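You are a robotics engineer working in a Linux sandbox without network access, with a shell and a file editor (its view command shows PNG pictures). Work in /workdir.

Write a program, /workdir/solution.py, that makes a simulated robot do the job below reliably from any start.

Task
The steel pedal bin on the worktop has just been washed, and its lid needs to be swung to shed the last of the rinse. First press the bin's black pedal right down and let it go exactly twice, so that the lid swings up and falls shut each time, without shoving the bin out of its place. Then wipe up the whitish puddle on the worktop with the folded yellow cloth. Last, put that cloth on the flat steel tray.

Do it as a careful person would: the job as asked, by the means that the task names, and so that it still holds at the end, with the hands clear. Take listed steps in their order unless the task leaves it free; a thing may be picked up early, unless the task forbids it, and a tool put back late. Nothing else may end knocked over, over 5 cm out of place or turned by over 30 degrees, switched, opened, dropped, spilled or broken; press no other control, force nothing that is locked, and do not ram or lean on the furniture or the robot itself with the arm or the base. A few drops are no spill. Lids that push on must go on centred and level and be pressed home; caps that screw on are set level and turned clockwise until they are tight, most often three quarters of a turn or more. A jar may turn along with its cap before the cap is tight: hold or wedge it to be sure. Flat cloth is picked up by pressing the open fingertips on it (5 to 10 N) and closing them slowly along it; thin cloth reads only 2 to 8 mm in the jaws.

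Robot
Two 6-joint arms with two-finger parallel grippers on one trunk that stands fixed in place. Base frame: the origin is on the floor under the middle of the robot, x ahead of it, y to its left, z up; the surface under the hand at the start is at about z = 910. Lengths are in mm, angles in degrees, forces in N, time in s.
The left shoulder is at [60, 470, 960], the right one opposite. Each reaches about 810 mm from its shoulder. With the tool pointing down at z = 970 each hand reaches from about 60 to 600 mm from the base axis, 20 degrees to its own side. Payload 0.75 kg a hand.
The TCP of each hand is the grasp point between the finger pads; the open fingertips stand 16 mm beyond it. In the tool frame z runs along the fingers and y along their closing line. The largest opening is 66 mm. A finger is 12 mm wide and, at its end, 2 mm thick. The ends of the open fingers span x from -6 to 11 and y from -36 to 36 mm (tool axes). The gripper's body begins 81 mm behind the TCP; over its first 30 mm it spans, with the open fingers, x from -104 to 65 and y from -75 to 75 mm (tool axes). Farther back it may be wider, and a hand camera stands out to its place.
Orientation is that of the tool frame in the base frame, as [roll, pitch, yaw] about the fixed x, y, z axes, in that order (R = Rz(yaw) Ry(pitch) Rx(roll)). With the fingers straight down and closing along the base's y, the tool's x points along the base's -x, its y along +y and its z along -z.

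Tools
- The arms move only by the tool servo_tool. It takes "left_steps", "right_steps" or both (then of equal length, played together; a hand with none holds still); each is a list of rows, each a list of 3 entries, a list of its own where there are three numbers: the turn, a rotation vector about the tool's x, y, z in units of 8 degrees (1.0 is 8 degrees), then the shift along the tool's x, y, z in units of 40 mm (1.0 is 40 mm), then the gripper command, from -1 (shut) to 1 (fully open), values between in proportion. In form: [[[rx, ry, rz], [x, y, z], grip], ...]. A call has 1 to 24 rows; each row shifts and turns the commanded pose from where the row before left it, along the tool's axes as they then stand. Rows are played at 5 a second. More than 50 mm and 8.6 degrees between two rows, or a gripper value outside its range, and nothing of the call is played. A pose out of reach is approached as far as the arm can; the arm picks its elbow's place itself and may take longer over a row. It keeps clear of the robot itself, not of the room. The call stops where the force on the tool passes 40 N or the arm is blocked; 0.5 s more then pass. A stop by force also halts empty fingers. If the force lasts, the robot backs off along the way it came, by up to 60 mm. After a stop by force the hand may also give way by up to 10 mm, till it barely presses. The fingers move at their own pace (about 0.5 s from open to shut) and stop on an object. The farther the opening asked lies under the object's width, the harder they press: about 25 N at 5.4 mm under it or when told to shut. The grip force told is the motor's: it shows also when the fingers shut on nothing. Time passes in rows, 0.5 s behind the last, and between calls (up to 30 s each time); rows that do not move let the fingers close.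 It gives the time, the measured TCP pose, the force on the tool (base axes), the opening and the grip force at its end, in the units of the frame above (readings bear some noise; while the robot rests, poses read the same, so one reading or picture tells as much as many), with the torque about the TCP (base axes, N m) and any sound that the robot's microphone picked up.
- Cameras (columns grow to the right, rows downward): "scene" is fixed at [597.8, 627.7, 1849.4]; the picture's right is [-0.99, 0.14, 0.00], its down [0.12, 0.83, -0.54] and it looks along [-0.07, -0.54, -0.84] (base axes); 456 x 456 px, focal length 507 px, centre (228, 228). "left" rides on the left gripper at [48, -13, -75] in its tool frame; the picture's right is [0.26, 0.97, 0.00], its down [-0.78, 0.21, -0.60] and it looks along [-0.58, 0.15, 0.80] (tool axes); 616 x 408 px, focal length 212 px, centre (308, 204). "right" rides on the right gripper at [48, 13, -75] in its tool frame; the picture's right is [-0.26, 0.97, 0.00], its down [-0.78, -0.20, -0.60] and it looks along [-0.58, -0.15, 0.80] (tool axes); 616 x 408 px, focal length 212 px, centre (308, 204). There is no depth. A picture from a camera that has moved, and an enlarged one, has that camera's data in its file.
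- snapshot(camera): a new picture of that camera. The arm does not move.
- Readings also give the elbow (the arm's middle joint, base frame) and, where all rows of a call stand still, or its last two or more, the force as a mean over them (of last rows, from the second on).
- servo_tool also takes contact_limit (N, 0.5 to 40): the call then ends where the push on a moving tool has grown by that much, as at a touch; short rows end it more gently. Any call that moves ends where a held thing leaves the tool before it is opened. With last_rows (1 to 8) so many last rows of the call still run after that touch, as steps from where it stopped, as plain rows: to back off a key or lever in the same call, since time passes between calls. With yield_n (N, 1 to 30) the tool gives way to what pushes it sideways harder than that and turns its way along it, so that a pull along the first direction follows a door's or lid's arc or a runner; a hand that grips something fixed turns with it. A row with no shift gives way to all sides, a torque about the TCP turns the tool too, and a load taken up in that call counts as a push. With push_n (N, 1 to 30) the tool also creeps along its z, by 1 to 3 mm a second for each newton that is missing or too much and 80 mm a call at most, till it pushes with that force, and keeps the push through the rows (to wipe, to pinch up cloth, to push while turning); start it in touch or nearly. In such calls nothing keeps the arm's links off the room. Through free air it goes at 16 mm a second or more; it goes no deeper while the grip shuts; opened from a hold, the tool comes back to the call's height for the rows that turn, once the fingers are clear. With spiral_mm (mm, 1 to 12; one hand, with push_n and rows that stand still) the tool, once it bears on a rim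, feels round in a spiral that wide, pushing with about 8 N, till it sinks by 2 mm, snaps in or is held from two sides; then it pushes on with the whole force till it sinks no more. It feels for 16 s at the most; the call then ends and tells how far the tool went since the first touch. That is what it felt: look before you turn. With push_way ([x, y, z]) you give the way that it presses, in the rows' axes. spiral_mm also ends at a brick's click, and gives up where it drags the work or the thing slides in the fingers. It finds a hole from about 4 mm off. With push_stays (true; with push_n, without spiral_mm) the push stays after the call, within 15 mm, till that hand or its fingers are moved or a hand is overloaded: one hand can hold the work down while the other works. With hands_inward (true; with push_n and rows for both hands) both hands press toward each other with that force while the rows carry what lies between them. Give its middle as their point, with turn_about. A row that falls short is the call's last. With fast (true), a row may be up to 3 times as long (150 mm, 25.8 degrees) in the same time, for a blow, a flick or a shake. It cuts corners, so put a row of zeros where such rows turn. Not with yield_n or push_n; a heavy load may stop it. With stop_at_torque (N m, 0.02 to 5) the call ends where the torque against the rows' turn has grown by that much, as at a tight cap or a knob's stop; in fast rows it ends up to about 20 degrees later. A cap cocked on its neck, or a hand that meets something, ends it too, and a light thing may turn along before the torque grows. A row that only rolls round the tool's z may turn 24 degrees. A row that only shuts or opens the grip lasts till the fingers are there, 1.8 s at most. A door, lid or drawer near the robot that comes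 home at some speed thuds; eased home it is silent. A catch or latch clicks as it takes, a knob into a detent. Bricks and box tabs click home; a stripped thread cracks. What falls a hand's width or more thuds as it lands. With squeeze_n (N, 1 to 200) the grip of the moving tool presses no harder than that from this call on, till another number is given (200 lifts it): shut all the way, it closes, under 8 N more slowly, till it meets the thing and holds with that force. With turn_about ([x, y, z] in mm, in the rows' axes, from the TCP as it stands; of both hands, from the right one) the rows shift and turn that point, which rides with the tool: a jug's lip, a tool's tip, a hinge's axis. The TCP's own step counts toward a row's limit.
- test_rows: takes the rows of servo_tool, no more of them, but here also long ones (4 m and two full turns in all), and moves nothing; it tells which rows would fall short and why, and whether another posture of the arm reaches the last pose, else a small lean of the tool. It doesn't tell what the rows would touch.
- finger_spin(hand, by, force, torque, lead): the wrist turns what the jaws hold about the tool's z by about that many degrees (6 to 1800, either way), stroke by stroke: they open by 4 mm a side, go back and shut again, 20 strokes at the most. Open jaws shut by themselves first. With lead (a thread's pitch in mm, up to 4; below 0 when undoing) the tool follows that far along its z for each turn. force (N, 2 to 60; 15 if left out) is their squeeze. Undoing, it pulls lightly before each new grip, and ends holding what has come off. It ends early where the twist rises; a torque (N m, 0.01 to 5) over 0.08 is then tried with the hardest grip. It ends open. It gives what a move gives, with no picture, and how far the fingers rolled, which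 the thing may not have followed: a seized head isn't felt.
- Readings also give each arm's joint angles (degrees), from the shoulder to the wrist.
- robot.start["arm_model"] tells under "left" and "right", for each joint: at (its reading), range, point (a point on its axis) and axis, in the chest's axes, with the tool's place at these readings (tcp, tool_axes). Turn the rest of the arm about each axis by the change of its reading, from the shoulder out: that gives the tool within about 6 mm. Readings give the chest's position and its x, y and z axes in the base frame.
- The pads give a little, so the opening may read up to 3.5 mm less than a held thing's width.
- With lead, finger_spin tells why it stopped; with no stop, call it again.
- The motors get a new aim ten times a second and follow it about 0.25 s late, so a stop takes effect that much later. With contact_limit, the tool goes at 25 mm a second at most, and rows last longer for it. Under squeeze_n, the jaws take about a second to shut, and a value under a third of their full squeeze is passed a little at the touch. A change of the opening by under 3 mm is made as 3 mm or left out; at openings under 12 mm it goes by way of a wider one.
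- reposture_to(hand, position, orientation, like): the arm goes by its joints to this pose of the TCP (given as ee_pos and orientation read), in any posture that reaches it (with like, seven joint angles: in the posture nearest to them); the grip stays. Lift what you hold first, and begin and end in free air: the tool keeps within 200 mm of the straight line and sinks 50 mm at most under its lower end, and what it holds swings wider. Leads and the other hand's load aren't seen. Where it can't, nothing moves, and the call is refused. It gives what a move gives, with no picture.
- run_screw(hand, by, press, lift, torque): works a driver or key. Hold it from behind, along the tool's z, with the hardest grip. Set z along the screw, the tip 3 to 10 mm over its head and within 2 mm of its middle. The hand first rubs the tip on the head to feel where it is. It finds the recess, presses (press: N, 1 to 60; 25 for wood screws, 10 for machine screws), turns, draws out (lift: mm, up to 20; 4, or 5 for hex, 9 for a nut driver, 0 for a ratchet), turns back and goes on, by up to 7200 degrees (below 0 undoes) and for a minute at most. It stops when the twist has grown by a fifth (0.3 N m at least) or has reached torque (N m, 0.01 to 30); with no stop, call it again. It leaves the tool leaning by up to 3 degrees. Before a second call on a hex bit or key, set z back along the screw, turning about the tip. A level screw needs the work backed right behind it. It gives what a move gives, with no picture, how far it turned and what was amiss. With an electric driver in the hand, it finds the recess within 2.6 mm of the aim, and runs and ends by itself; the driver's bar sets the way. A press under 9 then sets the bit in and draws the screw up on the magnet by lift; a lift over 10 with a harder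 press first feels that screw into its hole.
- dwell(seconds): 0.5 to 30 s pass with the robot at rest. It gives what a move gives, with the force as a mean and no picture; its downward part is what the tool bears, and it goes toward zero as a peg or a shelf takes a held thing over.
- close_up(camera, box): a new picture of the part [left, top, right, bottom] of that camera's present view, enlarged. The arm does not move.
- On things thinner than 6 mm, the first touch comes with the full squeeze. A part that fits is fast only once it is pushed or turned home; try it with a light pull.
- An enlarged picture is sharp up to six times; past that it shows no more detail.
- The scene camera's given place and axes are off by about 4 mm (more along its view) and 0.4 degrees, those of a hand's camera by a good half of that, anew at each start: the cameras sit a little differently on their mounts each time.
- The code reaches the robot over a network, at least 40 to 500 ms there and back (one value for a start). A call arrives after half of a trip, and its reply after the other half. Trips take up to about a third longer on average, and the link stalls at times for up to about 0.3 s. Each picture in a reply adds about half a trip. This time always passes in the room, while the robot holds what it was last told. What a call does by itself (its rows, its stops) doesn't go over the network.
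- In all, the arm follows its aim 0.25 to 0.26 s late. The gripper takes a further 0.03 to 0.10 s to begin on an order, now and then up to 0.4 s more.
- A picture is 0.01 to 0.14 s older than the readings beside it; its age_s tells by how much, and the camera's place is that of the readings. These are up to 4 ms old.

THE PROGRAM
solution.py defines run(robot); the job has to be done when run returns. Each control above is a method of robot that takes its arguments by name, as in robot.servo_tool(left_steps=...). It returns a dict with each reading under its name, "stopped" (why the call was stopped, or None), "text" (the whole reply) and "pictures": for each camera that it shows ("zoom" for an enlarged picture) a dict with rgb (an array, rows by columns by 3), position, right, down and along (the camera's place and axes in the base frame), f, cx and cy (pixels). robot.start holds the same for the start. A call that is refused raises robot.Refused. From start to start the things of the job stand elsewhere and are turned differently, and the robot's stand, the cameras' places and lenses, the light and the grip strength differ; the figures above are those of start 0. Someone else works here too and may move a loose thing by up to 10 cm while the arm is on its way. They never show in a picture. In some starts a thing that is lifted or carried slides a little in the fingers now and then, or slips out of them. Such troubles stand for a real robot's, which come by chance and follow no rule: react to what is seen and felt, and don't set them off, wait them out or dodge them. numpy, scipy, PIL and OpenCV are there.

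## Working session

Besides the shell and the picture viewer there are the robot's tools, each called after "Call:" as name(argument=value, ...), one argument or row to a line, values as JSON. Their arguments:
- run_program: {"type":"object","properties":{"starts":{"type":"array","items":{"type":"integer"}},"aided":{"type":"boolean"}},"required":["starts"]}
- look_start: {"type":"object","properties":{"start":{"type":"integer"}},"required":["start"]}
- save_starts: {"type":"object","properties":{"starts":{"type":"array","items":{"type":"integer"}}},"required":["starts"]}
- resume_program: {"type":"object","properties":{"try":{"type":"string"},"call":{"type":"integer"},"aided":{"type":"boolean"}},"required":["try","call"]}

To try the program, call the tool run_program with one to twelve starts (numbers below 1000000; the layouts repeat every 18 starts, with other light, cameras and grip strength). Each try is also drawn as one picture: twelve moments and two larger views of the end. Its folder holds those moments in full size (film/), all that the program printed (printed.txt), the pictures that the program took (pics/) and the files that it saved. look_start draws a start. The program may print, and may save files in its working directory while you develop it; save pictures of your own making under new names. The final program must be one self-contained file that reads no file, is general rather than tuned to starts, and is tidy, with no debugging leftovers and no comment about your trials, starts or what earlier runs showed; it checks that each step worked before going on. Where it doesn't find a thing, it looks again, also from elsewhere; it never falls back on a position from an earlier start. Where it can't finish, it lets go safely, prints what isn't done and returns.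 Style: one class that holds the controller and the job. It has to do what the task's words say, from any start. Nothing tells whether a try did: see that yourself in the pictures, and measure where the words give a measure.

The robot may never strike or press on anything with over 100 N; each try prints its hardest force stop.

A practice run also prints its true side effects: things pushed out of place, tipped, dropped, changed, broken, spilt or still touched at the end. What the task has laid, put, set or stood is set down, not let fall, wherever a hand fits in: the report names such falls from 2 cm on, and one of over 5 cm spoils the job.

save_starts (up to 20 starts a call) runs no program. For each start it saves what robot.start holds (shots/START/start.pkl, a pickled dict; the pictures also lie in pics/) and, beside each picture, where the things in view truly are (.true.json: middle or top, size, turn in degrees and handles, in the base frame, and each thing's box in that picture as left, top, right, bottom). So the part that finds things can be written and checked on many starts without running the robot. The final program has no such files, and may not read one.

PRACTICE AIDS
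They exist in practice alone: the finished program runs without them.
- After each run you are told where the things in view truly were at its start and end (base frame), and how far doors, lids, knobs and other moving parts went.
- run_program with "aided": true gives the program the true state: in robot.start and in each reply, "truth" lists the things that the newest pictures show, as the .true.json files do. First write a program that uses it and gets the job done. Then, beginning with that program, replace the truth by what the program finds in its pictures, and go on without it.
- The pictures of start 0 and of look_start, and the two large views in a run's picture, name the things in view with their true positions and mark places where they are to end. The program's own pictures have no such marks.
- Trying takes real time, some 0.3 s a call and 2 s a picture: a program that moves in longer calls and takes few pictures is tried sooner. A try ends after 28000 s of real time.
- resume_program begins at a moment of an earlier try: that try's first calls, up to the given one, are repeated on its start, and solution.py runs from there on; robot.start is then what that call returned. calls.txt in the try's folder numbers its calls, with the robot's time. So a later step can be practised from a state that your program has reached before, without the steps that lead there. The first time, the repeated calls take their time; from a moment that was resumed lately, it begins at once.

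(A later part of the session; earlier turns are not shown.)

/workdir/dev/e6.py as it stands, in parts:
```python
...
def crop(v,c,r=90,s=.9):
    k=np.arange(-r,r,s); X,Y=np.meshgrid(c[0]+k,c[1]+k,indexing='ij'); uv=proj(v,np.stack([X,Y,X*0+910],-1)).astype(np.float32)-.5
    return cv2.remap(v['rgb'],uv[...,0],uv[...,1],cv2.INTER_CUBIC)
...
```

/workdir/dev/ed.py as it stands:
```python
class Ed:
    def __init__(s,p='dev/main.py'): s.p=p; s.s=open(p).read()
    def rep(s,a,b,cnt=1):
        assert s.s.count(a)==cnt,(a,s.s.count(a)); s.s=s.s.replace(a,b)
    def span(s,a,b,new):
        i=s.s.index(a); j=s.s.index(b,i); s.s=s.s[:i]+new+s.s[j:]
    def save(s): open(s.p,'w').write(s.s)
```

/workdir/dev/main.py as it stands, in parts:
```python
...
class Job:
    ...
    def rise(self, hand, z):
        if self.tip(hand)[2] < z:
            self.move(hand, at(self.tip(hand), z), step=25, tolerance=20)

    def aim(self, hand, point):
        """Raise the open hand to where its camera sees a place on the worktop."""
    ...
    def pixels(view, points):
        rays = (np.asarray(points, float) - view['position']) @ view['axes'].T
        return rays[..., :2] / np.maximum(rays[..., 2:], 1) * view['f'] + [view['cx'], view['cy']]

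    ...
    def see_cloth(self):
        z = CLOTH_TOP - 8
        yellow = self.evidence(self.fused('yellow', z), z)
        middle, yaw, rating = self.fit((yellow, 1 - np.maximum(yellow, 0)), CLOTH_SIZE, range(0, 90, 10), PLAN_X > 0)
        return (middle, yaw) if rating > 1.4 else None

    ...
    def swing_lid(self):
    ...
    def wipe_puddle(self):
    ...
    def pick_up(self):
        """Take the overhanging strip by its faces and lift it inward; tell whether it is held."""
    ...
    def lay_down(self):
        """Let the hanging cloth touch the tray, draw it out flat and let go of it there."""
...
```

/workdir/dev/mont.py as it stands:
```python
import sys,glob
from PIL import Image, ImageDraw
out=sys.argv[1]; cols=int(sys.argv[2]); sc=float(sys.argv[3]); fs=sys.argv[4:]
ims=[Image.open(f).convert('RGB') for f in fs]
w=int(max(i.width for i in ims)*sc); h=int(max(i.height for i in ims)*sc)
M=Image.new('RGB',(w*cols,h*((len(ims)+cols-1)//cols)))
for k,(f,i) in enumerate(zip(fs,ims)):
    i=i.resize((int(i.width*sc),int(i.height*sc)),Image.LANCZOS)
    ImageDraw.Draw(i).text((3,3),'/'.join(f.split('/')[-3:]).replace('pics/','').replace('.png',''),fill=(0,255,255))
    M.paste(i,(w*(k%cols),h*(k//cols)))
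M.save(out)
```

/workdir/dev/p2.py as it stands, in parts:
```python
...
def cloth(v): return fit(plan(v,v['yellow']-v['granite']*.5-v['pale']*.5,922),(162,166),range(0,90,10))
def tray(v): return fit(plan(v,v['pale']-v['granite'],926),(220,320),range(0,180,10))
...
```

```bash
cd /workdir && python - <<'E'
import sys; sys.path.insert(0,'dev')
from ed import Ed
e=Ed()
e.rep('''        """Let the hanging cloth touch the tray, draw it out flat and let go of it there."""''','''        """Let the hanging cloth touch the tray, draw it out flat and let go; False if it is lost before."""''')
e.rep("""                print('The cloth slipped out of the fingers.')
                return
""","""                return False
""")
e.rep("""        self.rise('left', 1080)

    def put_on_tray(self):
""","""        self.rise('left', 1080)
        return True

    def put_on_tray(self):
""")
e.rep("""            if self.pick_up():
                self.lay_down()
                self.aim('left', self.tray[0])
            else:
                self.aim('left', self.cloth[0])
""","""            lifted = self.pick_up()
            if not (lifted and self.lay_down()):
                print('The cloth got away from the fingers.')
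            self.aim('left', self.tray[0] if lifted else self.cloth[0])
""")
e.rep("""RIGHT_SIDE = [""","""# Places on the worktop for each hand's camera to look at, in turn, when a thing is sought.
RIGHT_SIDE = [""")
e.rep("""class Job:
    def __init__""","""class Job:
    \"\"\"The right hand works the pedal; the left one wipes and carries the cloth.\"\"\"

    def __init__""")
e.rep("""    def swing_lid(self):
""","""    def swing_lid(self):
        \"\"\"Clear the scene camera's view, then tread till the lid has swung twice.\"\"\"
""")
e.rep("""    def wipe_puddle(self):
""","""    def wipe_puddle(self):
        \"\"\"Slide the cloth to and fro over the puddle, draw it aside and look, till nothing is left.\"\"\"
""")
e.rep("""    def put_on_tray(self):
""","""    def put_on_tray(self):
        \"\"\"Carry the cloth from the worktop's edge to the tray, anew if it isn't seen lying there.\"\"\"
""")
e.rep("""    def see_cloth(self):
""","""    def see_cloth(self):
        \"\"\"A yellow square with nothing yellow around it.\"\"\"
""")
e.save()
E
python -m pyflakes dev/main.py 2>/dev/null; awk 'length>120' dev/main.py; sed -n 1,32p dev/main.py; sed -n '/- the pedal/,/- onto the tray/p' dev/main.py | head -75
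```

```text
                                          cv2.Rodrigues(view['axes'])[0], -view['axes'] @ view['position'][:, None], True)
"""Swing the pedal bin's lid twice, wipe up the puddle and lay the cloth on the tray.

Every picture is redrawn as a plan of the worktop. The hand cameras are matched to the scene
camera by the granite's grain, which also tells how far each arm's reading lies from the plan.
Places are those of the fingertips in that plan; lengths are in mm and angles in degrees.
"""
import cv2
import numpy as np
from scipy.optimize import minimize
from scipy.spatial.transform import Rotation

TOP = 910                       # height of the worktop
CELL = 2.5                      # size of a cell of the plan
PLAN_X, PLAN_Y = np.meshgrid(np.arange(100, 1100, CELL), np.arange(-550, 750, CELL), indexing='ij')

PEDAL_SIZE, PEDAL_TOP, BIN_BEHIND_PEDAL = (54, 92), 954, 150
CLOTH_SIZE, CLOTH_TOP = (162, 166), 930
TRAY_SIZE, TRAY_TOP = (220, 320), 928
BAND = 20                       # around a thing, where the worktop should show
OVERHANG, BITE = 34, 25         # of the cloth over the worktop's edge, and of the jaws over its hem

SHOULDER = {'left': np.array([60., 470., 960.]), 'right': np.array([60., -470., 960.])}
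TIP, HAND, REACH = 16, 216, 578  # TCP to fingertip, wrist to fingertip, shoulder to wrist
FINGER = np.array([[-8, 31, 2], [13, 31, 2], [13, 39, 2], [26, 62, -56], [24, 110, -71],
                   [-150, 300, -71], [-150, 29, -71], [-20, 29, -71]])  # open, from the tip
FINGER_SWEEP = 9                # how far the leaning lower finger comes forward as it shuts on the cloth
OPEN, SHUT = 1, -1
UP = np.array([0., 0., 1.])

# Places on the worktop for each hand's camera to look at, in turn, when a thing is sought.
RIGHT_SIDE = [(560, -190), (580, -20), (560, -360), (420, -190), (700, -100), (450, 100)]
LEFT_SIDE = [(470, 20), (430, 300), (720, 250), (500, -150), (330, 150), (330, 420), (700, 400)]
    # ---------------------------------------------------------------- the pedal

    def swing_lid(self):
        """Clear the scene camera's view, then tread till the lid has swung twice."""
        self.move('right', np.array([280., -520., 1140.]), frame(0, 10))
        self.aim('left', (400, 400))
        self.look('left')
        swings, pedal = 0, None
        for _ in range(5):
            if pedal is None:
                pedal, axes = self.face_pedal()
            if self.tread(pedal, axes):
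                swings += 1
            else:
                pedal = None
            if swings == 2 or pedal is None:
                self.move('right', self.tip('right') - 160 * axes[:, 2])
            if swings == 2:
                return
        raise RuntimeError(f'the pedal went down {swings} times')

    def face_pedal(self):
        """Bring the right hand before the pedal; give the place to press and the tool's axes."""
        for place in RIGHT_SIDE:
            self.aim('right', place)
            self.look('right')
            found = self.see_pedal()
            for _ in range(3):
                if not found:
                    break
                middle, yaw = found
                axes = frame(yaw, 45, 90)
                self.move('right', at(middle, PEDAL_TOP) - 110 * axes[:, 2], axes)
                self.look('right')
                found = self.see_pedal()
                if found and apart(found[0], middle) < 30:
                    return at(found[0] - 3 * unit(yaw), PEDAL_TOP), axes
        raise RuntimeError('the pedal was not found')

    def tread(self, pedal, axes):
        """Press the pedal to its stop and let it go; tell whether it went down and the lid fell."""
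        self.jaws['right'] = SHUT
        self.move('right', pedal + 20 * UP, axes, step=25, tolerance=6)
        self.heard.clear()
        asked = 0
        for _ in range(14):
            tip = self.tip('right')
            down = 15 if tip[2] > PEDAL_TOP - 9 else 8
            asked += down
            free = self.move('right', at((tip + pedal) / 2, tip[2] - down), axes, step=8)
            deep = 'click' in self.heard or tip[2] < PEDAL_TOP - 24
            if not free or (deep and tip[2] - self.tip('right')[2] < 1.5):
                break
        bottom = self.tip('right')[2]
        self.move('right', self.tip('right') + (asked + 15) * UP, step=25)
        self.rise('right', PEDAL_TOP + 15)
        self.note(self.robot.dwell(seconds=2))
        return 'click' in self.heard or ('thud' in self.heard and bottom < PEDAL_TOP - 18)

    # ---------------------------------------------------------------- the wiping

    def leaning(self, point, heading):
        """Axes for pressing at a place: the farther out it lies, the more the fingers lean."""
        beyond = np.clip((apart(point, self.shoulder('left')) - 520) / HAND, 0, 1)
        return frame(heading, np.clip(np.degrees(np.arcsin(beyond)), 12, 52), -90)

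    def pressing_spot(self):
        """The middle of that part of the cloth which lies clear of the tray."""
        cloth = covered(self.cloth, CLOTH_SIZE)
        clear = cloth & ~covered(self.tray, TRAY_SIZE, 15)
        if clear.sum() < .25 * cloth.sum() or centre(clear)[0] > self.tray[0][0]:
            raise RuntimeError('the cloth lies across the rim of the tray')
        return centre(clear)

    def press_cloth(self, heading):
```

```bash
cd /workdir && python - <<'E'
import sys; sys.path.insert(0,'dev')
from ed import Ed
e=Ed()
e.span("            _, turn, shift = cv2.solvePnP(","            axes = cv2.Rodrigues(turn)[0]","""            turn, shift = cv2.Rodrigues(view['axes'])[0], -view['axes'] @ view['position'][:, None]
            _, turn, shift = cv2.solvePnP(pairs[:, 1].copy(), self.pixels(view, pairs[:, 0]), lens, None,
                                          turn, shift, useExtrinsicGuess=True)
""")
e.rep("""tell whether it went down and the lid fell.""","""tell by its click or the lid's thud if that worked.""")
e.save()
E
cp dev/main.py solution.py && python -c "import solution" && awk 'length>120' solution.py; grep -n -i -E "truth|pickle|open\(|start [0-9]|trial|debug" solution.py; md5sum solution.py
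```

```text
8b99cea91cc16c6a00cfaeb97ee3b691  solution.py
```

Call:
run_program(
  starts=[148,149,150,151,152,153,154,155,156,157,158,159],
)

```text
start 148: the program ran to its end; ended at 174 s after 129 calls; force stops 0; side effects: none; picture: runs/033_start148/film.png
truly, at the start (base frame, mm): pedal middle [550.0, -150.0, 949.0], turned to -0.0 degrees (shut 0.0, open 6.0); folded cleaning cloth middle [455.0, 241.0, 920.0], turned -2.0 degrees; steel serving tray middle [756.0, 249.0, 919.0], turned -77.0 degrees; microwave door middle [528.0, -913.0, 1064.0], turned to 0.0 degrees (shut 0.0, open 100.0); cutlery drawer middle [553.0, -776.0, 757.0], slid to 0.0 (shut 0.0, open 360.0)
truly, at the end (base frame, mm): pedal middle [550.0, -150.0, 949.0], turned to -0.0 degrees (shut 0.0, open 6.0); folded cleaning cloth middle [755.0, 264.0, 924.0], turned 10.0 degrees; steel serving tray middle [756.0, 249.0, 919.0], turned -77.0 degrees; pedal bin lid middle [699.0, -150.0, 1273.0], turned to -0.0 degrees (shut 0.0, open 94.0); rubbing alcohol bottle cap middle [885.0, 460.0, 1103.0], turned -95.0 degrees; rubbing alcohol bottle middle [885.0, 460.0, 1009.0], turned -95.0 degrees; pedal bin middle [700.0, -150.0, 1082.0], turned -90.0 degrees
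truly, parts that move: pedal turns from 0 (shut) to 6 (open) degrees: -0 at the start, -0 to 6.5 on the way, -0 at the end; microwave door turns from 0 (shut) to 100 (open) degrees: 0 at the start, 0 to 0 on the way, 0 at the end; cutlery drawer slides from 0 (shut) to 360 (open) mm: 0 at the start, 0 to 0 on the way, 0 at the end; towel drawer slides from 0 (shut) to 360 (open) mm: 0 at the start, 0 to 0 on the way, 0 at the end; pedal bin lid turns from 0 (shut) to 94 (open) degrees: -0 at the start, -0 to 40.1 on the way, -0 at the end; gadget drawer slides from 0 (shut) to 360 (open) mm: 0 at the start, 0 to 0 on the way, 0 at the end
Done: the lid swung twice, the puddle is wiped up and the cloth lies on the tray.

start 149: the program ran to its end; ended at 188 s after 145 calls; force stops 0; side effects: none; picture: runs/033_start149/film.png
truly, at the start (base frame, mm): pedal middle [550.0, -200.0, 949.0], turned to -0.0 degrees (shut 0.0, open 6.0); folded cleaning cloth middle [403.0, 357.0, 920.0], turned 145.0 degrees; steel serving tray middle [769.0, 223.0, 919.0], turned -84.0 degrees; microwave door middle [527.0, -964.0, 1064.0], turned to 0.0 degrees (shut 0.0, open 100.0); cutlery drawer middle [553.0, -826.0, 757.0], slid to 0.0 (shut 0.0, open 360.0)
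truly, at the end (base frame, mm): pedal middle [550.0, -200.0, 949.0], turned to -0.0 degrees (shut 0.0, open 6.0); folded cleaning cloth middle [776.0, 225.0, 924.0], turned 97.0 degrees; steel serving tray middle [769.0, 223.0, 919.0], turned -84.0 degrees; rubbing alcohol bottle cap middle [760.0, 471.0, 1103.0], turned -95.0 degrees; rubbing alcohol bottle middle [760.0, 471.0, 1009.0], turned -95.0 degrees; pedal bin lid middle [699.0, -200.0, 1273.0], turned to -0.0 degrees (shut 0.0, open 94.0); pedal bin middle [700.0, -200.0, 1082.0], turned -90.0 degrees
truly, parts that move: pedal turns from 0 (shut) to 6 (open) degrees: -0 at the start, -0 to 6.5 on the way, -0 at the end; microwave door turns from 0 (shut) to 100 (open) degrees: 0 at the start, 0 to 0 on the way, 0 at the end; cutlery drawer slides from 0 (shut) to 360 (open) mm: 0 at the start, 0 to 0 on the way, 0 at the end; pedal bin lid turns from 0 (shut) to 94 (open) degrees: -0 at the start, -0 to 44.2 on the way, -0 at the end; towel drawer slides from 0 (shut) to 360 (open) mm: 0 at the start, 0 to 0 on the way, 0 at the end
Done: the lid swung twice, the puddle is wiped up and the cloth lies on the tray.

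start 150: the program ran to its end; ended at 191 s after 132 calls; force stops 0; side effects: none; picture: runs/033_start150/film.png
truly, at the start (base frame, mm): pedal middle [600.0, -300.0, 949.0], turned to -0.0 degrees (shut 0.0, open 6.0); folded cleaning cloth middle [391.0, 216.0, 920.0], turned 24.0 degrees; steel serving tray middle [726.0, 161.0, 919.0], turned -24.0 degrees; microwave door middle [577.0, -1064.0, 1064.0], turned to 0.0 degrees (shut 0.0, open 100.0); towel drawer middle [503.0, 250.0, 757.0], slid to 0.0 (shut 0.0, open 360.0)
truly, at the end (base frame, mm): pedal middle [600.0, -300.0, 949.0], turned to -0.0 degrees (shut 0.0, open 6.0); folded cleaning cloth middle [734.0, 146.0, 924.0], turned -27.0 degrees; steel serving tray middle [726.0, 161.0, 919.0], turned -24.0 degrees; rubbing alcohol bottle cap middle [810.0, 472.0, 1103.0], turned -95.0 degrees; rubbing alcohol bottle middle [810.0, 472.0, 1009.0], turned -95.0 degrees; pedal bin lid middle [749.0, -300.0, 1273.0], turned to -0.0 degrees (shut 0.0, open 94.0)
truly, parts that move: pedal turns from 0 (shut) to 6 (open) degrees: -0 at the start, -0 to 6.5 on the way, -0 at the end; microwave door turns from 0 (shut) to 100 (open) degrees: 0 at the start, 0 to 0 on the way, 0 at the end; towel drawer slides from 0 (shut) to 360 (open) mm: 0 at the start, 0 to 0 on the way, 0 at the end; pedal bin lid turns from 0 (shut) to 94 (open) degrees: -0 at the start, -0 to 44.5 on the way, -0 at the end; gadget drawer slides from 0 (shut) to 360 (open) mm: 0 at the start, 0 to 0 on the way, 0 at the end
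Done: the lid swung twice, the puddle is wiped up and the cloth lies on the tray.

start 151: the program ran to its end; ended at 162 s after 125 calls; force stops 0; side effects: none; picture: runs/033_start151/film.png
truly, at the start (base frame, mm): pedal middle [550.0, -150.0, 949.0], turned to -0.0 degrees (shut 0.0, open 6.0); folded cleaning cloth middle [394.0, 301.0, 920.0], turned -86.0 degrees; steel serving tray middle [711.0, 205.0, 919.0], turned -5.0 degrees; microwave door middle [528.0, -913.0, 1064.0], turned to 0.0 degrees (shut 0.0, open 100.0); cutlery drawer middle [553.0, -776.0, 757.0], slid to 0.0 (shut 0.0, open 360.0)
truly, at the end (base frame, mm): pedal middle [550.0, -150.0, 949.0], turned to -0.0 degrees (shut 0.0, open 6.0); folded cleaning cloth middle [720.0, 206.0, 924.0], turned -96.0 degrees; steel serving tray middle [711.0, 205.0, 919.0], turned -5.0 degrees; rubbing alcohol bottle cap middle [814.0, 460.0, 1103.0], turned -95.0 degrees; pedal bin lid middle [699.0, -150.0, 1273.0], turned to -0.0 degrees (shut 0.0, open 94.0); rubbing alcohol bottle middle [814.0, 460.0, 1009.0], turned -95.0 degrees; pedal bin middle [700.0, -150.0, 1082.0], turned -90.0 degrees
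truly, parts that move: pedal turns from 0 (shut) to 6 (open) degrees: -0 at the start, -0 to 6.5 on the way, -0 at the end; microwave door turns from 0 (shut) to 100 (open) degrees: 0 at the start, 0 to 0 on the way, 0 at the end; cutlery drawer slides from 0 (shut) to 360 (open) mm: 0 at the start, 0 to 0 on the way, 0 at the end; pedal bin lid turns from 0 (shut) to 94 (open) degrees: -0 at the start, -0 to 38.1 on the way, -0 at the end
Done: the lid swung twice, the puddle is wiped up and the cloth lies on the tray.

start 152: the program ran to its end; ended at 182 s after 124 calls; force stops 0; side effects: none; picture: runs/033_start152/film.png
truly, at the start (base frame, mm): pedal middle [550.0, -150.0, 949.0], turned to -0.0 degrees (shut 0.0, open 6.0); folded cleaning cloth middle [404.0, 372.0, 920.0], turned 171.0 degrees; steel serving tray middle [773.0, 237.0, 919.0], turned 61.0 degrees
truly, at the end (base frame, mm): pedal middle [550.0, -150.0, 949.0], turned to -0.0 degrees (shut 0.0, open 6.0); folded cleaning cloth middle [778.0, 236.0, 924.0], turned 154.0 degrees; steel serving tray middle [773.0, 237.0, 919.0], turned 61.0 degrees; rubbing alcohol bottle cap middle [828.0, 460.0, 1103.0], turned -95.0 degrees; pedal bin lid middle [699.0, -150.0, 1273.0], turned to -0.0 degrees (shut 0.0, open 94.0); rubbing alcohol bottle middle [828.0, 460.0, 1009.0], turned -95.0 degrees; pedal bin middle [700.0, -150.0, 1082.0], turned -90.0 degrees
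truly, parts that move: pedal turns from 0 (shut) to 6 (open) degrees: -0 at the start, -0 to 6.5 on the way, -0 at the end; pedal bin lid turns from 0 (shut) to 94 (open) degrees: -0 at the start, -0 to 41.4 on the way, -0 at the end
Done: the lid swung twice, the puddle is wiped up and the cloth lies on the tray.

start 153: the program ran to its end; ended at 195 s after 139 calls; force stops 0; side effects: none; picture: runs/033_start153/film.png
truly, at the start (base frame, mm): pedal middle [550.0, -200.0, 949.0], turned to -0.0 degrees (shut 0.0, open 6.0); folded cleaning cloth middle [399.0, 177.0, 920.0], turned 157.0 degrees; steel serving tray middle [777.0, 233.0, 919.0], turned -155.0 degrees; microwave door middle [528.0, -963.0, 1064.0], turned to 0.0 degrees (shut 0.0, open 100.0); cutlery drawer middle [553.0, -826.0, 757.0], slid to 0.0 (shut 0.0, open 360.0)
truly, at the end (base frame, mm): pedal middle [550.0, -200.0, 949.0], turned to -0.0 degrees (shut 0.0, open 6.0); folded cleaning cloth middle [773.0, 232.0, 924.0], turned -174.0 degrees; steel serving tray middle [777.0, 233.0, 919.0], turned -155.0 degrees; rubbing alcohol bottle cap middle [760.0, 477.0, 1103.0], turned -95.0 degrees; rubbing alcohol bottle middle [760.0, 477.0, 1009.0], turned -95.0 degrees; pedal bin lid middle [699.0, -200.0, 1273.0], turned to -0.0 degrees (shut 0.0, open 94.0); pedal bin middle [700.0, -200.0, 1082.0], turned -90.0 degrees
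truly, parts that move: pedal turns from 0 (shut) to 6 (open) degrees: -0 at the start, -0 to 6.5 on the way, -0 at the end; microwave door turns from 0 (shut) to 100 (open) degrees: 0 at the start, 0 to 0 on the way, 0 at the end; cutlery drawer slides from 0 (shut) to 360 (open) mm: 0 at the start, 0 to 0 on the way, 0 at the end; pedal bin lid turns from 0 (shut) to 94 (open) degrees: -0 at the start, -0 to 43.5 on the way, -0 at the end; towel drawer slides from 0 (shut) to 360 (open) mm: 0 at the start, 0 to 0 on the way, 0 at the end
Done: the lid swung twice, the puddle is wiped up and the cloth lies on the tray.

start 154: the program ran to its end; ended at 177 s after 143 calls; force stops 0; side effects: none; picture: runs/033_start154/film.png
truly, at the start (base frame, mm): pedal middle [550.0, -150.0, 949.0], turned to -0.0 degrees (shut 0.0, open 6.0); folded cleaning cloth middle [354.0, 327.0, 920.0], turned 56.0 degrees; steel serving tray middle [766.0, 241.0, 919.0], turned -5.0 degrees; towel drawer middle [453.0, 400.0, 757.0], slid to 0.0 (shut 0.0, open 360.0)
truly, at the end (base frame, mm): pedal middle [550.0, -150.0, 949.0], turned to -0.0 degrees (shut 0.0, open 6.0); folded cleaning cloth middle [771.0, 246.0, 924.0], turned -4.0 degrees; steel serving tray middle [766.0, 241.0, 919.0], turned -5.0 degrees; rubbing alcohol bottle cap middle [813.0, 460.0, 1103.0], turned -95.0 degrees; rubbing alcohol bottle middle [813.0, 460.0, 1009.0], turned -95.0 degrees; pedal bin lid middle [699.0, -150.0, 1273.0], turned to -0.0 degrees (shut 0.0, open 94.0); pedal bin middle [700.0, -150.0, 1082.0], turned -90.0 degrees
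truly, parts that move: pedal turns from 0 (shut) to 6 (open) degrees: -0 at the start, -0 to 6.5 on the way, -0 at the end; towel drawer slides from 0 (shut) to 360 (open) mm: 0 at the start, 0 to 0 on the way, 0 at the end; pedal bin lid turns from 0 (shut) to 94 (open) degrees: -0 at the start, -0 to 42.7 on the way, -0 at the end
Done: the lid swung twice, the puddle is wiped up and the cloth lies on the tray.

start 155: the program ran to its end; ended at 160 s after 125 calls; force stops 0; side effects: none; picture: runs/033_start155/film.png
truly, at the start (base frame, mm): pedal middle [550.0, -150.0, 949.0], turned to -0.0 degrees (shut 0.0, open 6.0); folded cleaning cloth middle [473.0, 288.0, 920.0], turned 123.0 degrees; steel serving tray middle [836.0, 289.0, 919.0], turned 88.0 degrees; microwave door middle [528.0, -913.0, 1064.0], turned to 0.0 degrees (shut 0.0, open 100.0); cutlery drawer middle [553.0, -776.0, 757.0], slid to 0.0 (shut 0.0, open 360.0)
truly, at the end (base frame, mm): pedal middle [550.0, -150.0, 949.0], turned to -0.0 degrees (shut 0.0, open 6.0); folded cleaning cloth middle [815.0, 296.0, 924.0], turned 88.0 degrees; steel serving tray middle [836.0, 289.0, 919.0], turned 88.0 degrees; pedal bin lid middle [699.0, -150.0, 1273.0], turned to -0.0 degrees (shut 0.0, open 94.0); rubbing alcohol bottle cap middle [933.0, 460.0, 1103.0], turned -95.0 degrees; rubbing alcohol bottle middle [933.0, 460.0, 1009.0], turned -95.0 degrees; pedal bin middle [700.0, -150.0, 1082.0], turned -90.0 degrees; towel drawer middle [453.0, 400.0, 757.0], slid to 0.0 (shut 0.0, open 360.0)
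truly, parts that move: pedal turns from 0 (shut) to 6 (open) degrees: -0 at the start, -0 to 6.5 on the way, -0 at the end; microwave door turns from 0 (shut) to 100 (open) degrees: 0 at the start, 0 to 0 on the way, 0 at the end; cutlery drawer slides from 0 (shut) to 360 (open) mm: 0 at the start, 0 to 0 on the way, 0 at the end; towel drawer slides from 0 (shut) to 360 (open) mm: 0 at the start, 0 to 0 on the way, 0 at the end; pedal bin lid turns from 0 (shut) to 94 (open) degrees: -0 at the start, -0 to 32.5 on the way, -0 at the end; gadget drawer slides from 0 (shut) to 360 (open) mm: 0 at the start, 0 to 0 on the way, 0 at the end
Done: the lid swung twice, the puddle is wiped up and the cloth lies on the tray.

start 156: the program ran to its end; ended at 208 s after 122 calls; force stops 0; side effects: none; picture: runs/033_start156/film.png
truly, at the start (base frame, mm): pedal middle [550.0, -150.0, 949.0], turned to -0.0 degrees (shut 0.0, open 6.0); folded cleaning cloth middle [372.0, 419.0, 920.0], turned -109.0 degrees; steel serving tray middle [775.0, 397.0, 919.0], turned 95.0 degrees
truly, at the end (base frame, mm): pedal middle [550.0, -150.0, 949.0], turned to -0.0 degrees (shut 0.0, open 6.0); folded cleaning cloth middle [788.0, 390.0, 924.0], turned -87.0 degrees; steel serving tray middle [775.0, 397.0, 919.0], turned 95.0 degrees; rubbing alcohol bottle cap middle [760.0, 603.0, 1103.0], turned -95.0 degrees; rubbing alcohol bottle middle [760.0, 603.0, 1009.0], turned -95.0 degrees; pedal bin lid middle [699.0, -150.0, 1273.0], turned to -0.0 degrees (shut 0.0, open 94.0); pedal bin middle [700.0, -150.0, 1082.0], turned -90.0 degrees
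truly, parts that move: pedal turns from 0 (shut) to 6 (open) degrees: -0 at the start, -0 to 6.5 on the way, -0 at the end; pedal bin lid turns from 0 (shut) to 94 (open) degrees: -0 at the start, -0 to 44.5 on the way, -0 at the end
Done: the lid swung twice, the puddle is wiped up and the cloth lies on the tray.

start 157: the program ran to its end; ended at 175 s after 141 calls; force stops 0; side effects: none; picture: runs/033_start157/film.png
truly, at the start (base frame, mm): pedal middle [550.0, -100.0, 949.0], turned to -0.0 degrees (shut 0.0, open 6.0); folded cleaning cloth middle [376.0, 260.0, 920.0], turned -41.0 degrees; steel serving tray middle [777.0, 293.0, 919.0], turned 21.0 degrees; microwave door middle [527.0, -864.0, 1064.0], turned to 0.0 degrees (shut 0.0, open 100.0); cutlery drawer middle [553.0, -726.0, 757.0], slid to 0.0 (shut 0.0, open 360.0); towel drawer middle [453.0, 450.0, 757.0], slid to 0.0 (shut 0.0, open 360.0)
truly, at the end (base frame, mm): pedal middle [550.0, -100.0, 949.0], turned to -0.0 degrees (shut 0.0, open 6.0); folded cleaning cloth middle [787.0, 295.0, 924.0], turned 8.0 degrees; steel serving tray middle [777.0, 293.0, 919.0], turned 21.0 degrees; rubbing alcohol bottle cap middle [760.0, 560.0, 1103.0], turned -95.0 degrees; rubbing alcohol bottle middle [760.0, 560.0, 1009.0], turned -95.0 degrees; pedal bin lid middle [699.0, -100.0, 1273.0], turned to -0.0 degrees (shut 0.0, open 94.0); pedal bin middle [700.0, -100.0, 1082.0], turned -90.0 degrees; towel drawer middle [453.0, 450.0, 757.0], slid to 0.0 (shut 0.0, open 360.0)
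truly, parts that move: pedal turns from 0 (shut) to 6 (open) degrees: -0 at the start, -0 to 6.5 on the way, -0 at the end; microwave door turns from 0 (shut) to 100 (open) degrees: 0 at the start, 0 to 0 on the way, 0 at the end; cutlery drawer slides from 0 (shut) to 360 (open) mm: 0 at the start, 0 to 0 on the way, 0 at the end; towel drawer slides from 0 (shut) to 360 (open) mm: 0 at the start, 0 to 0 on the way, 0 at the end; pedal bin lid turns from 0 (shut) to 94 (open) degrees: -0 at the start, -0 to 37.7 on the way, -0 at the end; gadget drawer slides from 0 (shut) to 360 (open) mm: 0 at the start, 0 to 0 on the way, 0 at the end
Done: the lid swung twice, the puddle is wiped up and the cloth lies on the tray.

start 158: the program ran to its end; ended at 178 s after 132 calls; force stops 0; side effects: none; picture: runs/033_start158/film.png
truly, at the start (base frame, mm): pedal middle [550.0, -250.0, 949.0], turned to -0.0 degrees (shut 0.0, open 6.0); folded cleaning cloth middle [346.0, 251.0, 920.0], turned 97.0 degrees; steel serving tray middle [707.0, 206.0, 919.0], turned 122.0 degrees; microwave door middle [528.0, -1013.0, 1064.0], turned to 0.0 degrees (shut 0.0, open 100.0); cutlery drawer middle [553.0, -876.0, 757.0], slid to 0.0 (shut 0.0, open 360.0)
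truly, at the end (base frame, mm): pedal middle [550.0, -250.0, 949.0], turned to -0.0 degrees (shut 0.0, open 6.0); folded cleaning cloth middle [704.0, 197.0, 924.0], turned 47.0 degrees; steel serving tray middle [707.0, 206.0, 919.0], turned 122.0 degrees; rubbing alcohol bottle cap middle [760.0, 462.0, 1103.0], turned -95.0 degrees; rubbing alcohol bottle middle [760.0, 462.0, 1009.0], turned -95.0 degrees; pedal bin lid middle [699.0, -250.0, 1273.0], turned to -0.0 degrees (shut 0.0, open 94.0); pedal bin middle [700.0, -250.0, 1082.0], turned -90.0 degrees
truly, parts that move: pedal turns from 0 (shut) to 6 (open) degrees: -0 at the start, -0 to 6.5 on the way, -0 at the end; microwave door turns from 0 (shut) to 100 (open) degrees: 0 at the start, 0 to 0 on the way, 0 at the end; cutlery drawer slides from 0 (shut) to 360 (open) mm: 0 at the start, 0 to 0 on the way, 0 at the end; towel drawer slides from 0 (shut) to 360 (open) mm: 0 at the start, 0 to 0 on the way, 0 at the end; pedal bin lid turns from 0 (shut) to 94 (open) degrees: -0 at the start, -0 to 45 on the way, -0 at the end; gadget drawer slides from 0 (shut) to 360 (open) mm: 0 at the start, 0 to 0 on the way, 0 at the end
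Done: the lid swung twice, the puddle is wiped up and the cloth lies on the tray.

start 159: the program ran to its end; ended at 195 s after 145 calls; force stops 0; side effects: none; picture: runs/033_start159/film.png
truly, at the start (base frame, mm): pedal middle [550.0, -150.0, 949.0], turned to -0.0 degrees (shut 0.0, open 6.0); folded cleaning cloth middle [329.0, 342.0, 920.0], turned -105.0 degrees; steel serving tray middle [649.0, 326.0, 919.0], turned 170.0 degrees; microwave door middle [527.0, -914.0, 1064.0], turned to 0.0 degrees (shut 0.0, open 100.0); towel drawer middle [453.0, 400.0, 757.0], slid to 0.0 (shut 0.0, open 360.0); cutlery drawer middle [553.0, -776.0, 757.0], slid to 0.0 (shut 0.0, open 360.0)
truly, at the end (base frame, mm): pedal middle [550.0, -150.0, 949.0], turned to -0.0 degrees (shut 0.0, open 6.0); folded cleaning cloth middle [652.0, 331.0, 924.0], turned -102.0 degrees; steel serving tray middle [649.0, 326.0, 919.0], turned 170.0 degrees; rubbing alcohol bottle cap middle [760.0, 556.0, 1103.0], turned -95.0 degrees; pedal bin lid middle [699.0, -150.0, 1273.0], turned to -0.0 degrees (shut 0.0, open 94.0); rubbing alcohol bottle middle [760.0, 556.0, 1009.0], turned -95.0 degrees; towel drawer middle [453.0, 400.0, 757.0], slid to 0.0 (shut 0.0, open 360.0); pedal bin middle [700.0, -150.0, 1082.0], turned -90.0 degrees
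truly, parts that move: pedal turns from 0 (shut) to 6 (open) degrees: -0 at the start, -0 to 6.5 on the way, -0 at the end; microwave door turns from 0 (shut) to 100 (open) degrees: 0 at the start, 0 to 0 on the way, 0 at the end; towel drawer slides from 0 (shut) to 360 (open) mm: 0 at the start, 0 to 0 on the way, 0 at the end; cutlery drawer slides from 0 (shut) to 360 (open) mm: 0 at the start, 0 to 0 on the way, 0 at the end; pedal bin lid turns from 0 (shut) to 94 (open) degrees: -0 at the start, -0 to 46.1 on the way, -0 at the end; gadget drawer slides from 0 (shut) to 360 (open) mm: 0 at the start, 0 to 0 on the way, 0 at the end
Done: the lid swung twice, the puddle is wiped up and the cloth lies on the tray.
```

```bash
cd /workdir && for d in runs/033_*; do echo -n "$(grep -c dwell $d/calls.txt) "; done; echo; cat > dev/ends.py <<'E'
import glob,sys
from PIL import Image,ImageDraw
ds=sorted(glob.glob(f'runs/{sys.argv[1]}_*')); M=Image.new('RGB',(6*300,2*330))
for k,d in enumerate(ds):
    im=Image.open(sorted(glob.glob(d+'/film/*.png'))[-1]).convert('RGB'); w,h=im.size
    im=im.crop((w//2-h//2+20,20,w//2+h//2-55,h-22)).resize((300,330),Image.LANCZOS)
    ImageDraw.Draw(im).text((3,3),d[-3:],fill=(0,255,255)); M.paste(im,(300*(k%6),330*(k//6)))
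M.save('t.png')
E
python dev/ends.py 033
```

```text
2 2 2 2 2 2 2 2 2 2 2 2 
```

View /workdir/t.png

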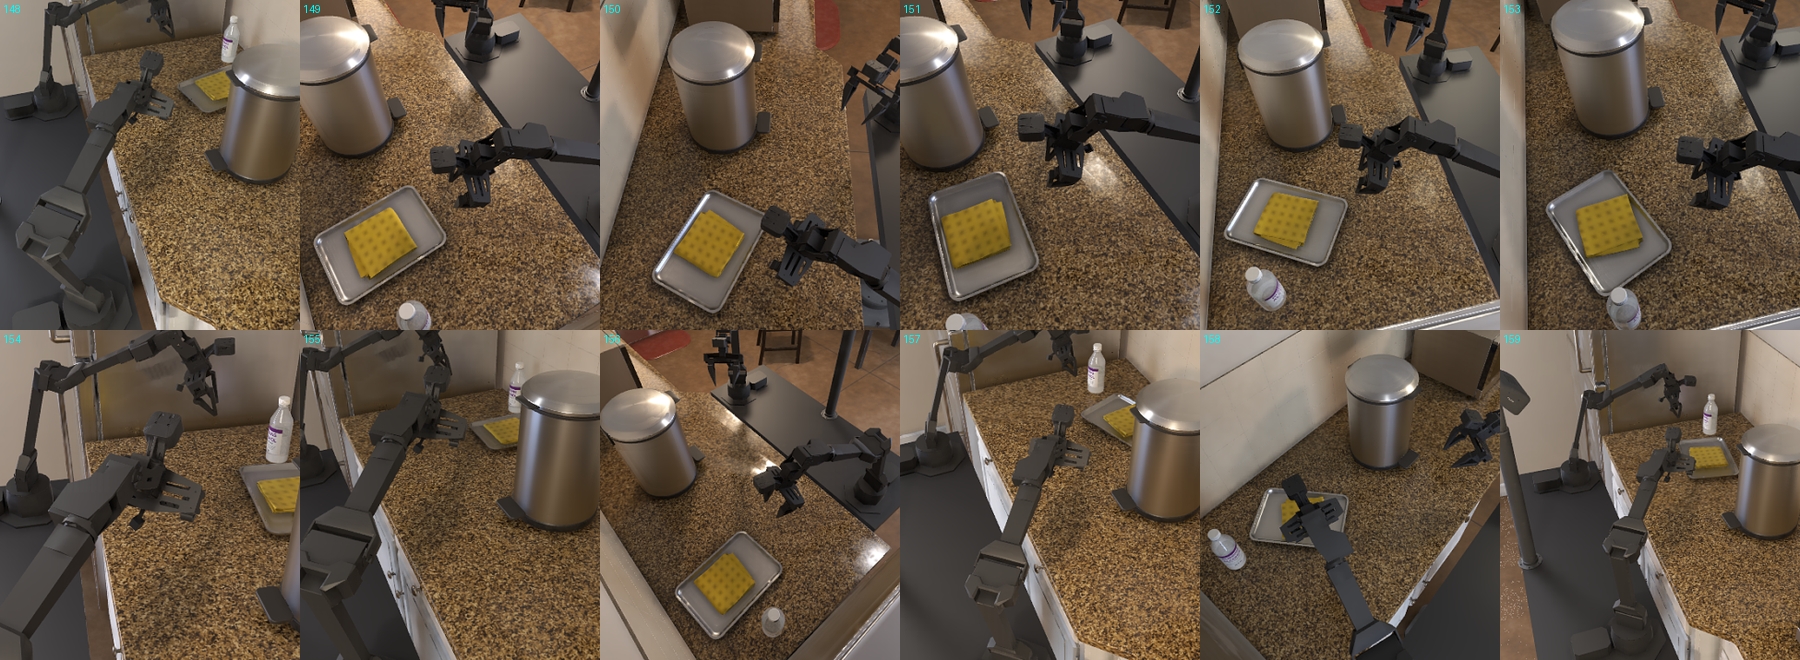

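View /workdir/runs/033_start155/film.png

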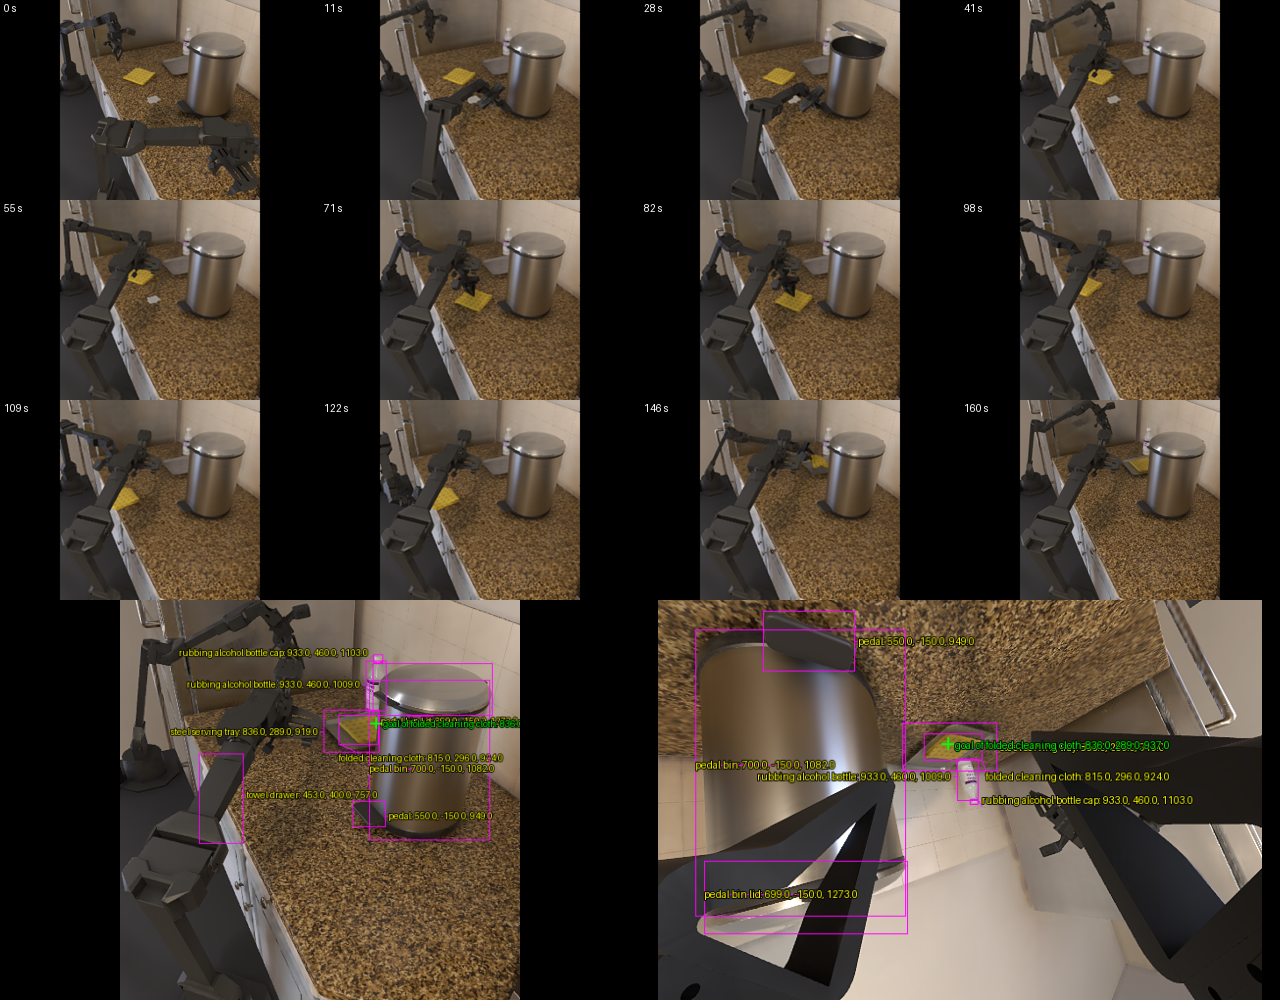

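```bash
cd /workdir && python dev/mont.py t.png 3 0.8 $(ls runs/033_start151/film/*.png | head -1) $(ls runs/033_start151/film/*.png | tail -1) $(ls runs/033_start151/pics/*right.png | tail -1)
```

```text
(no output)
```

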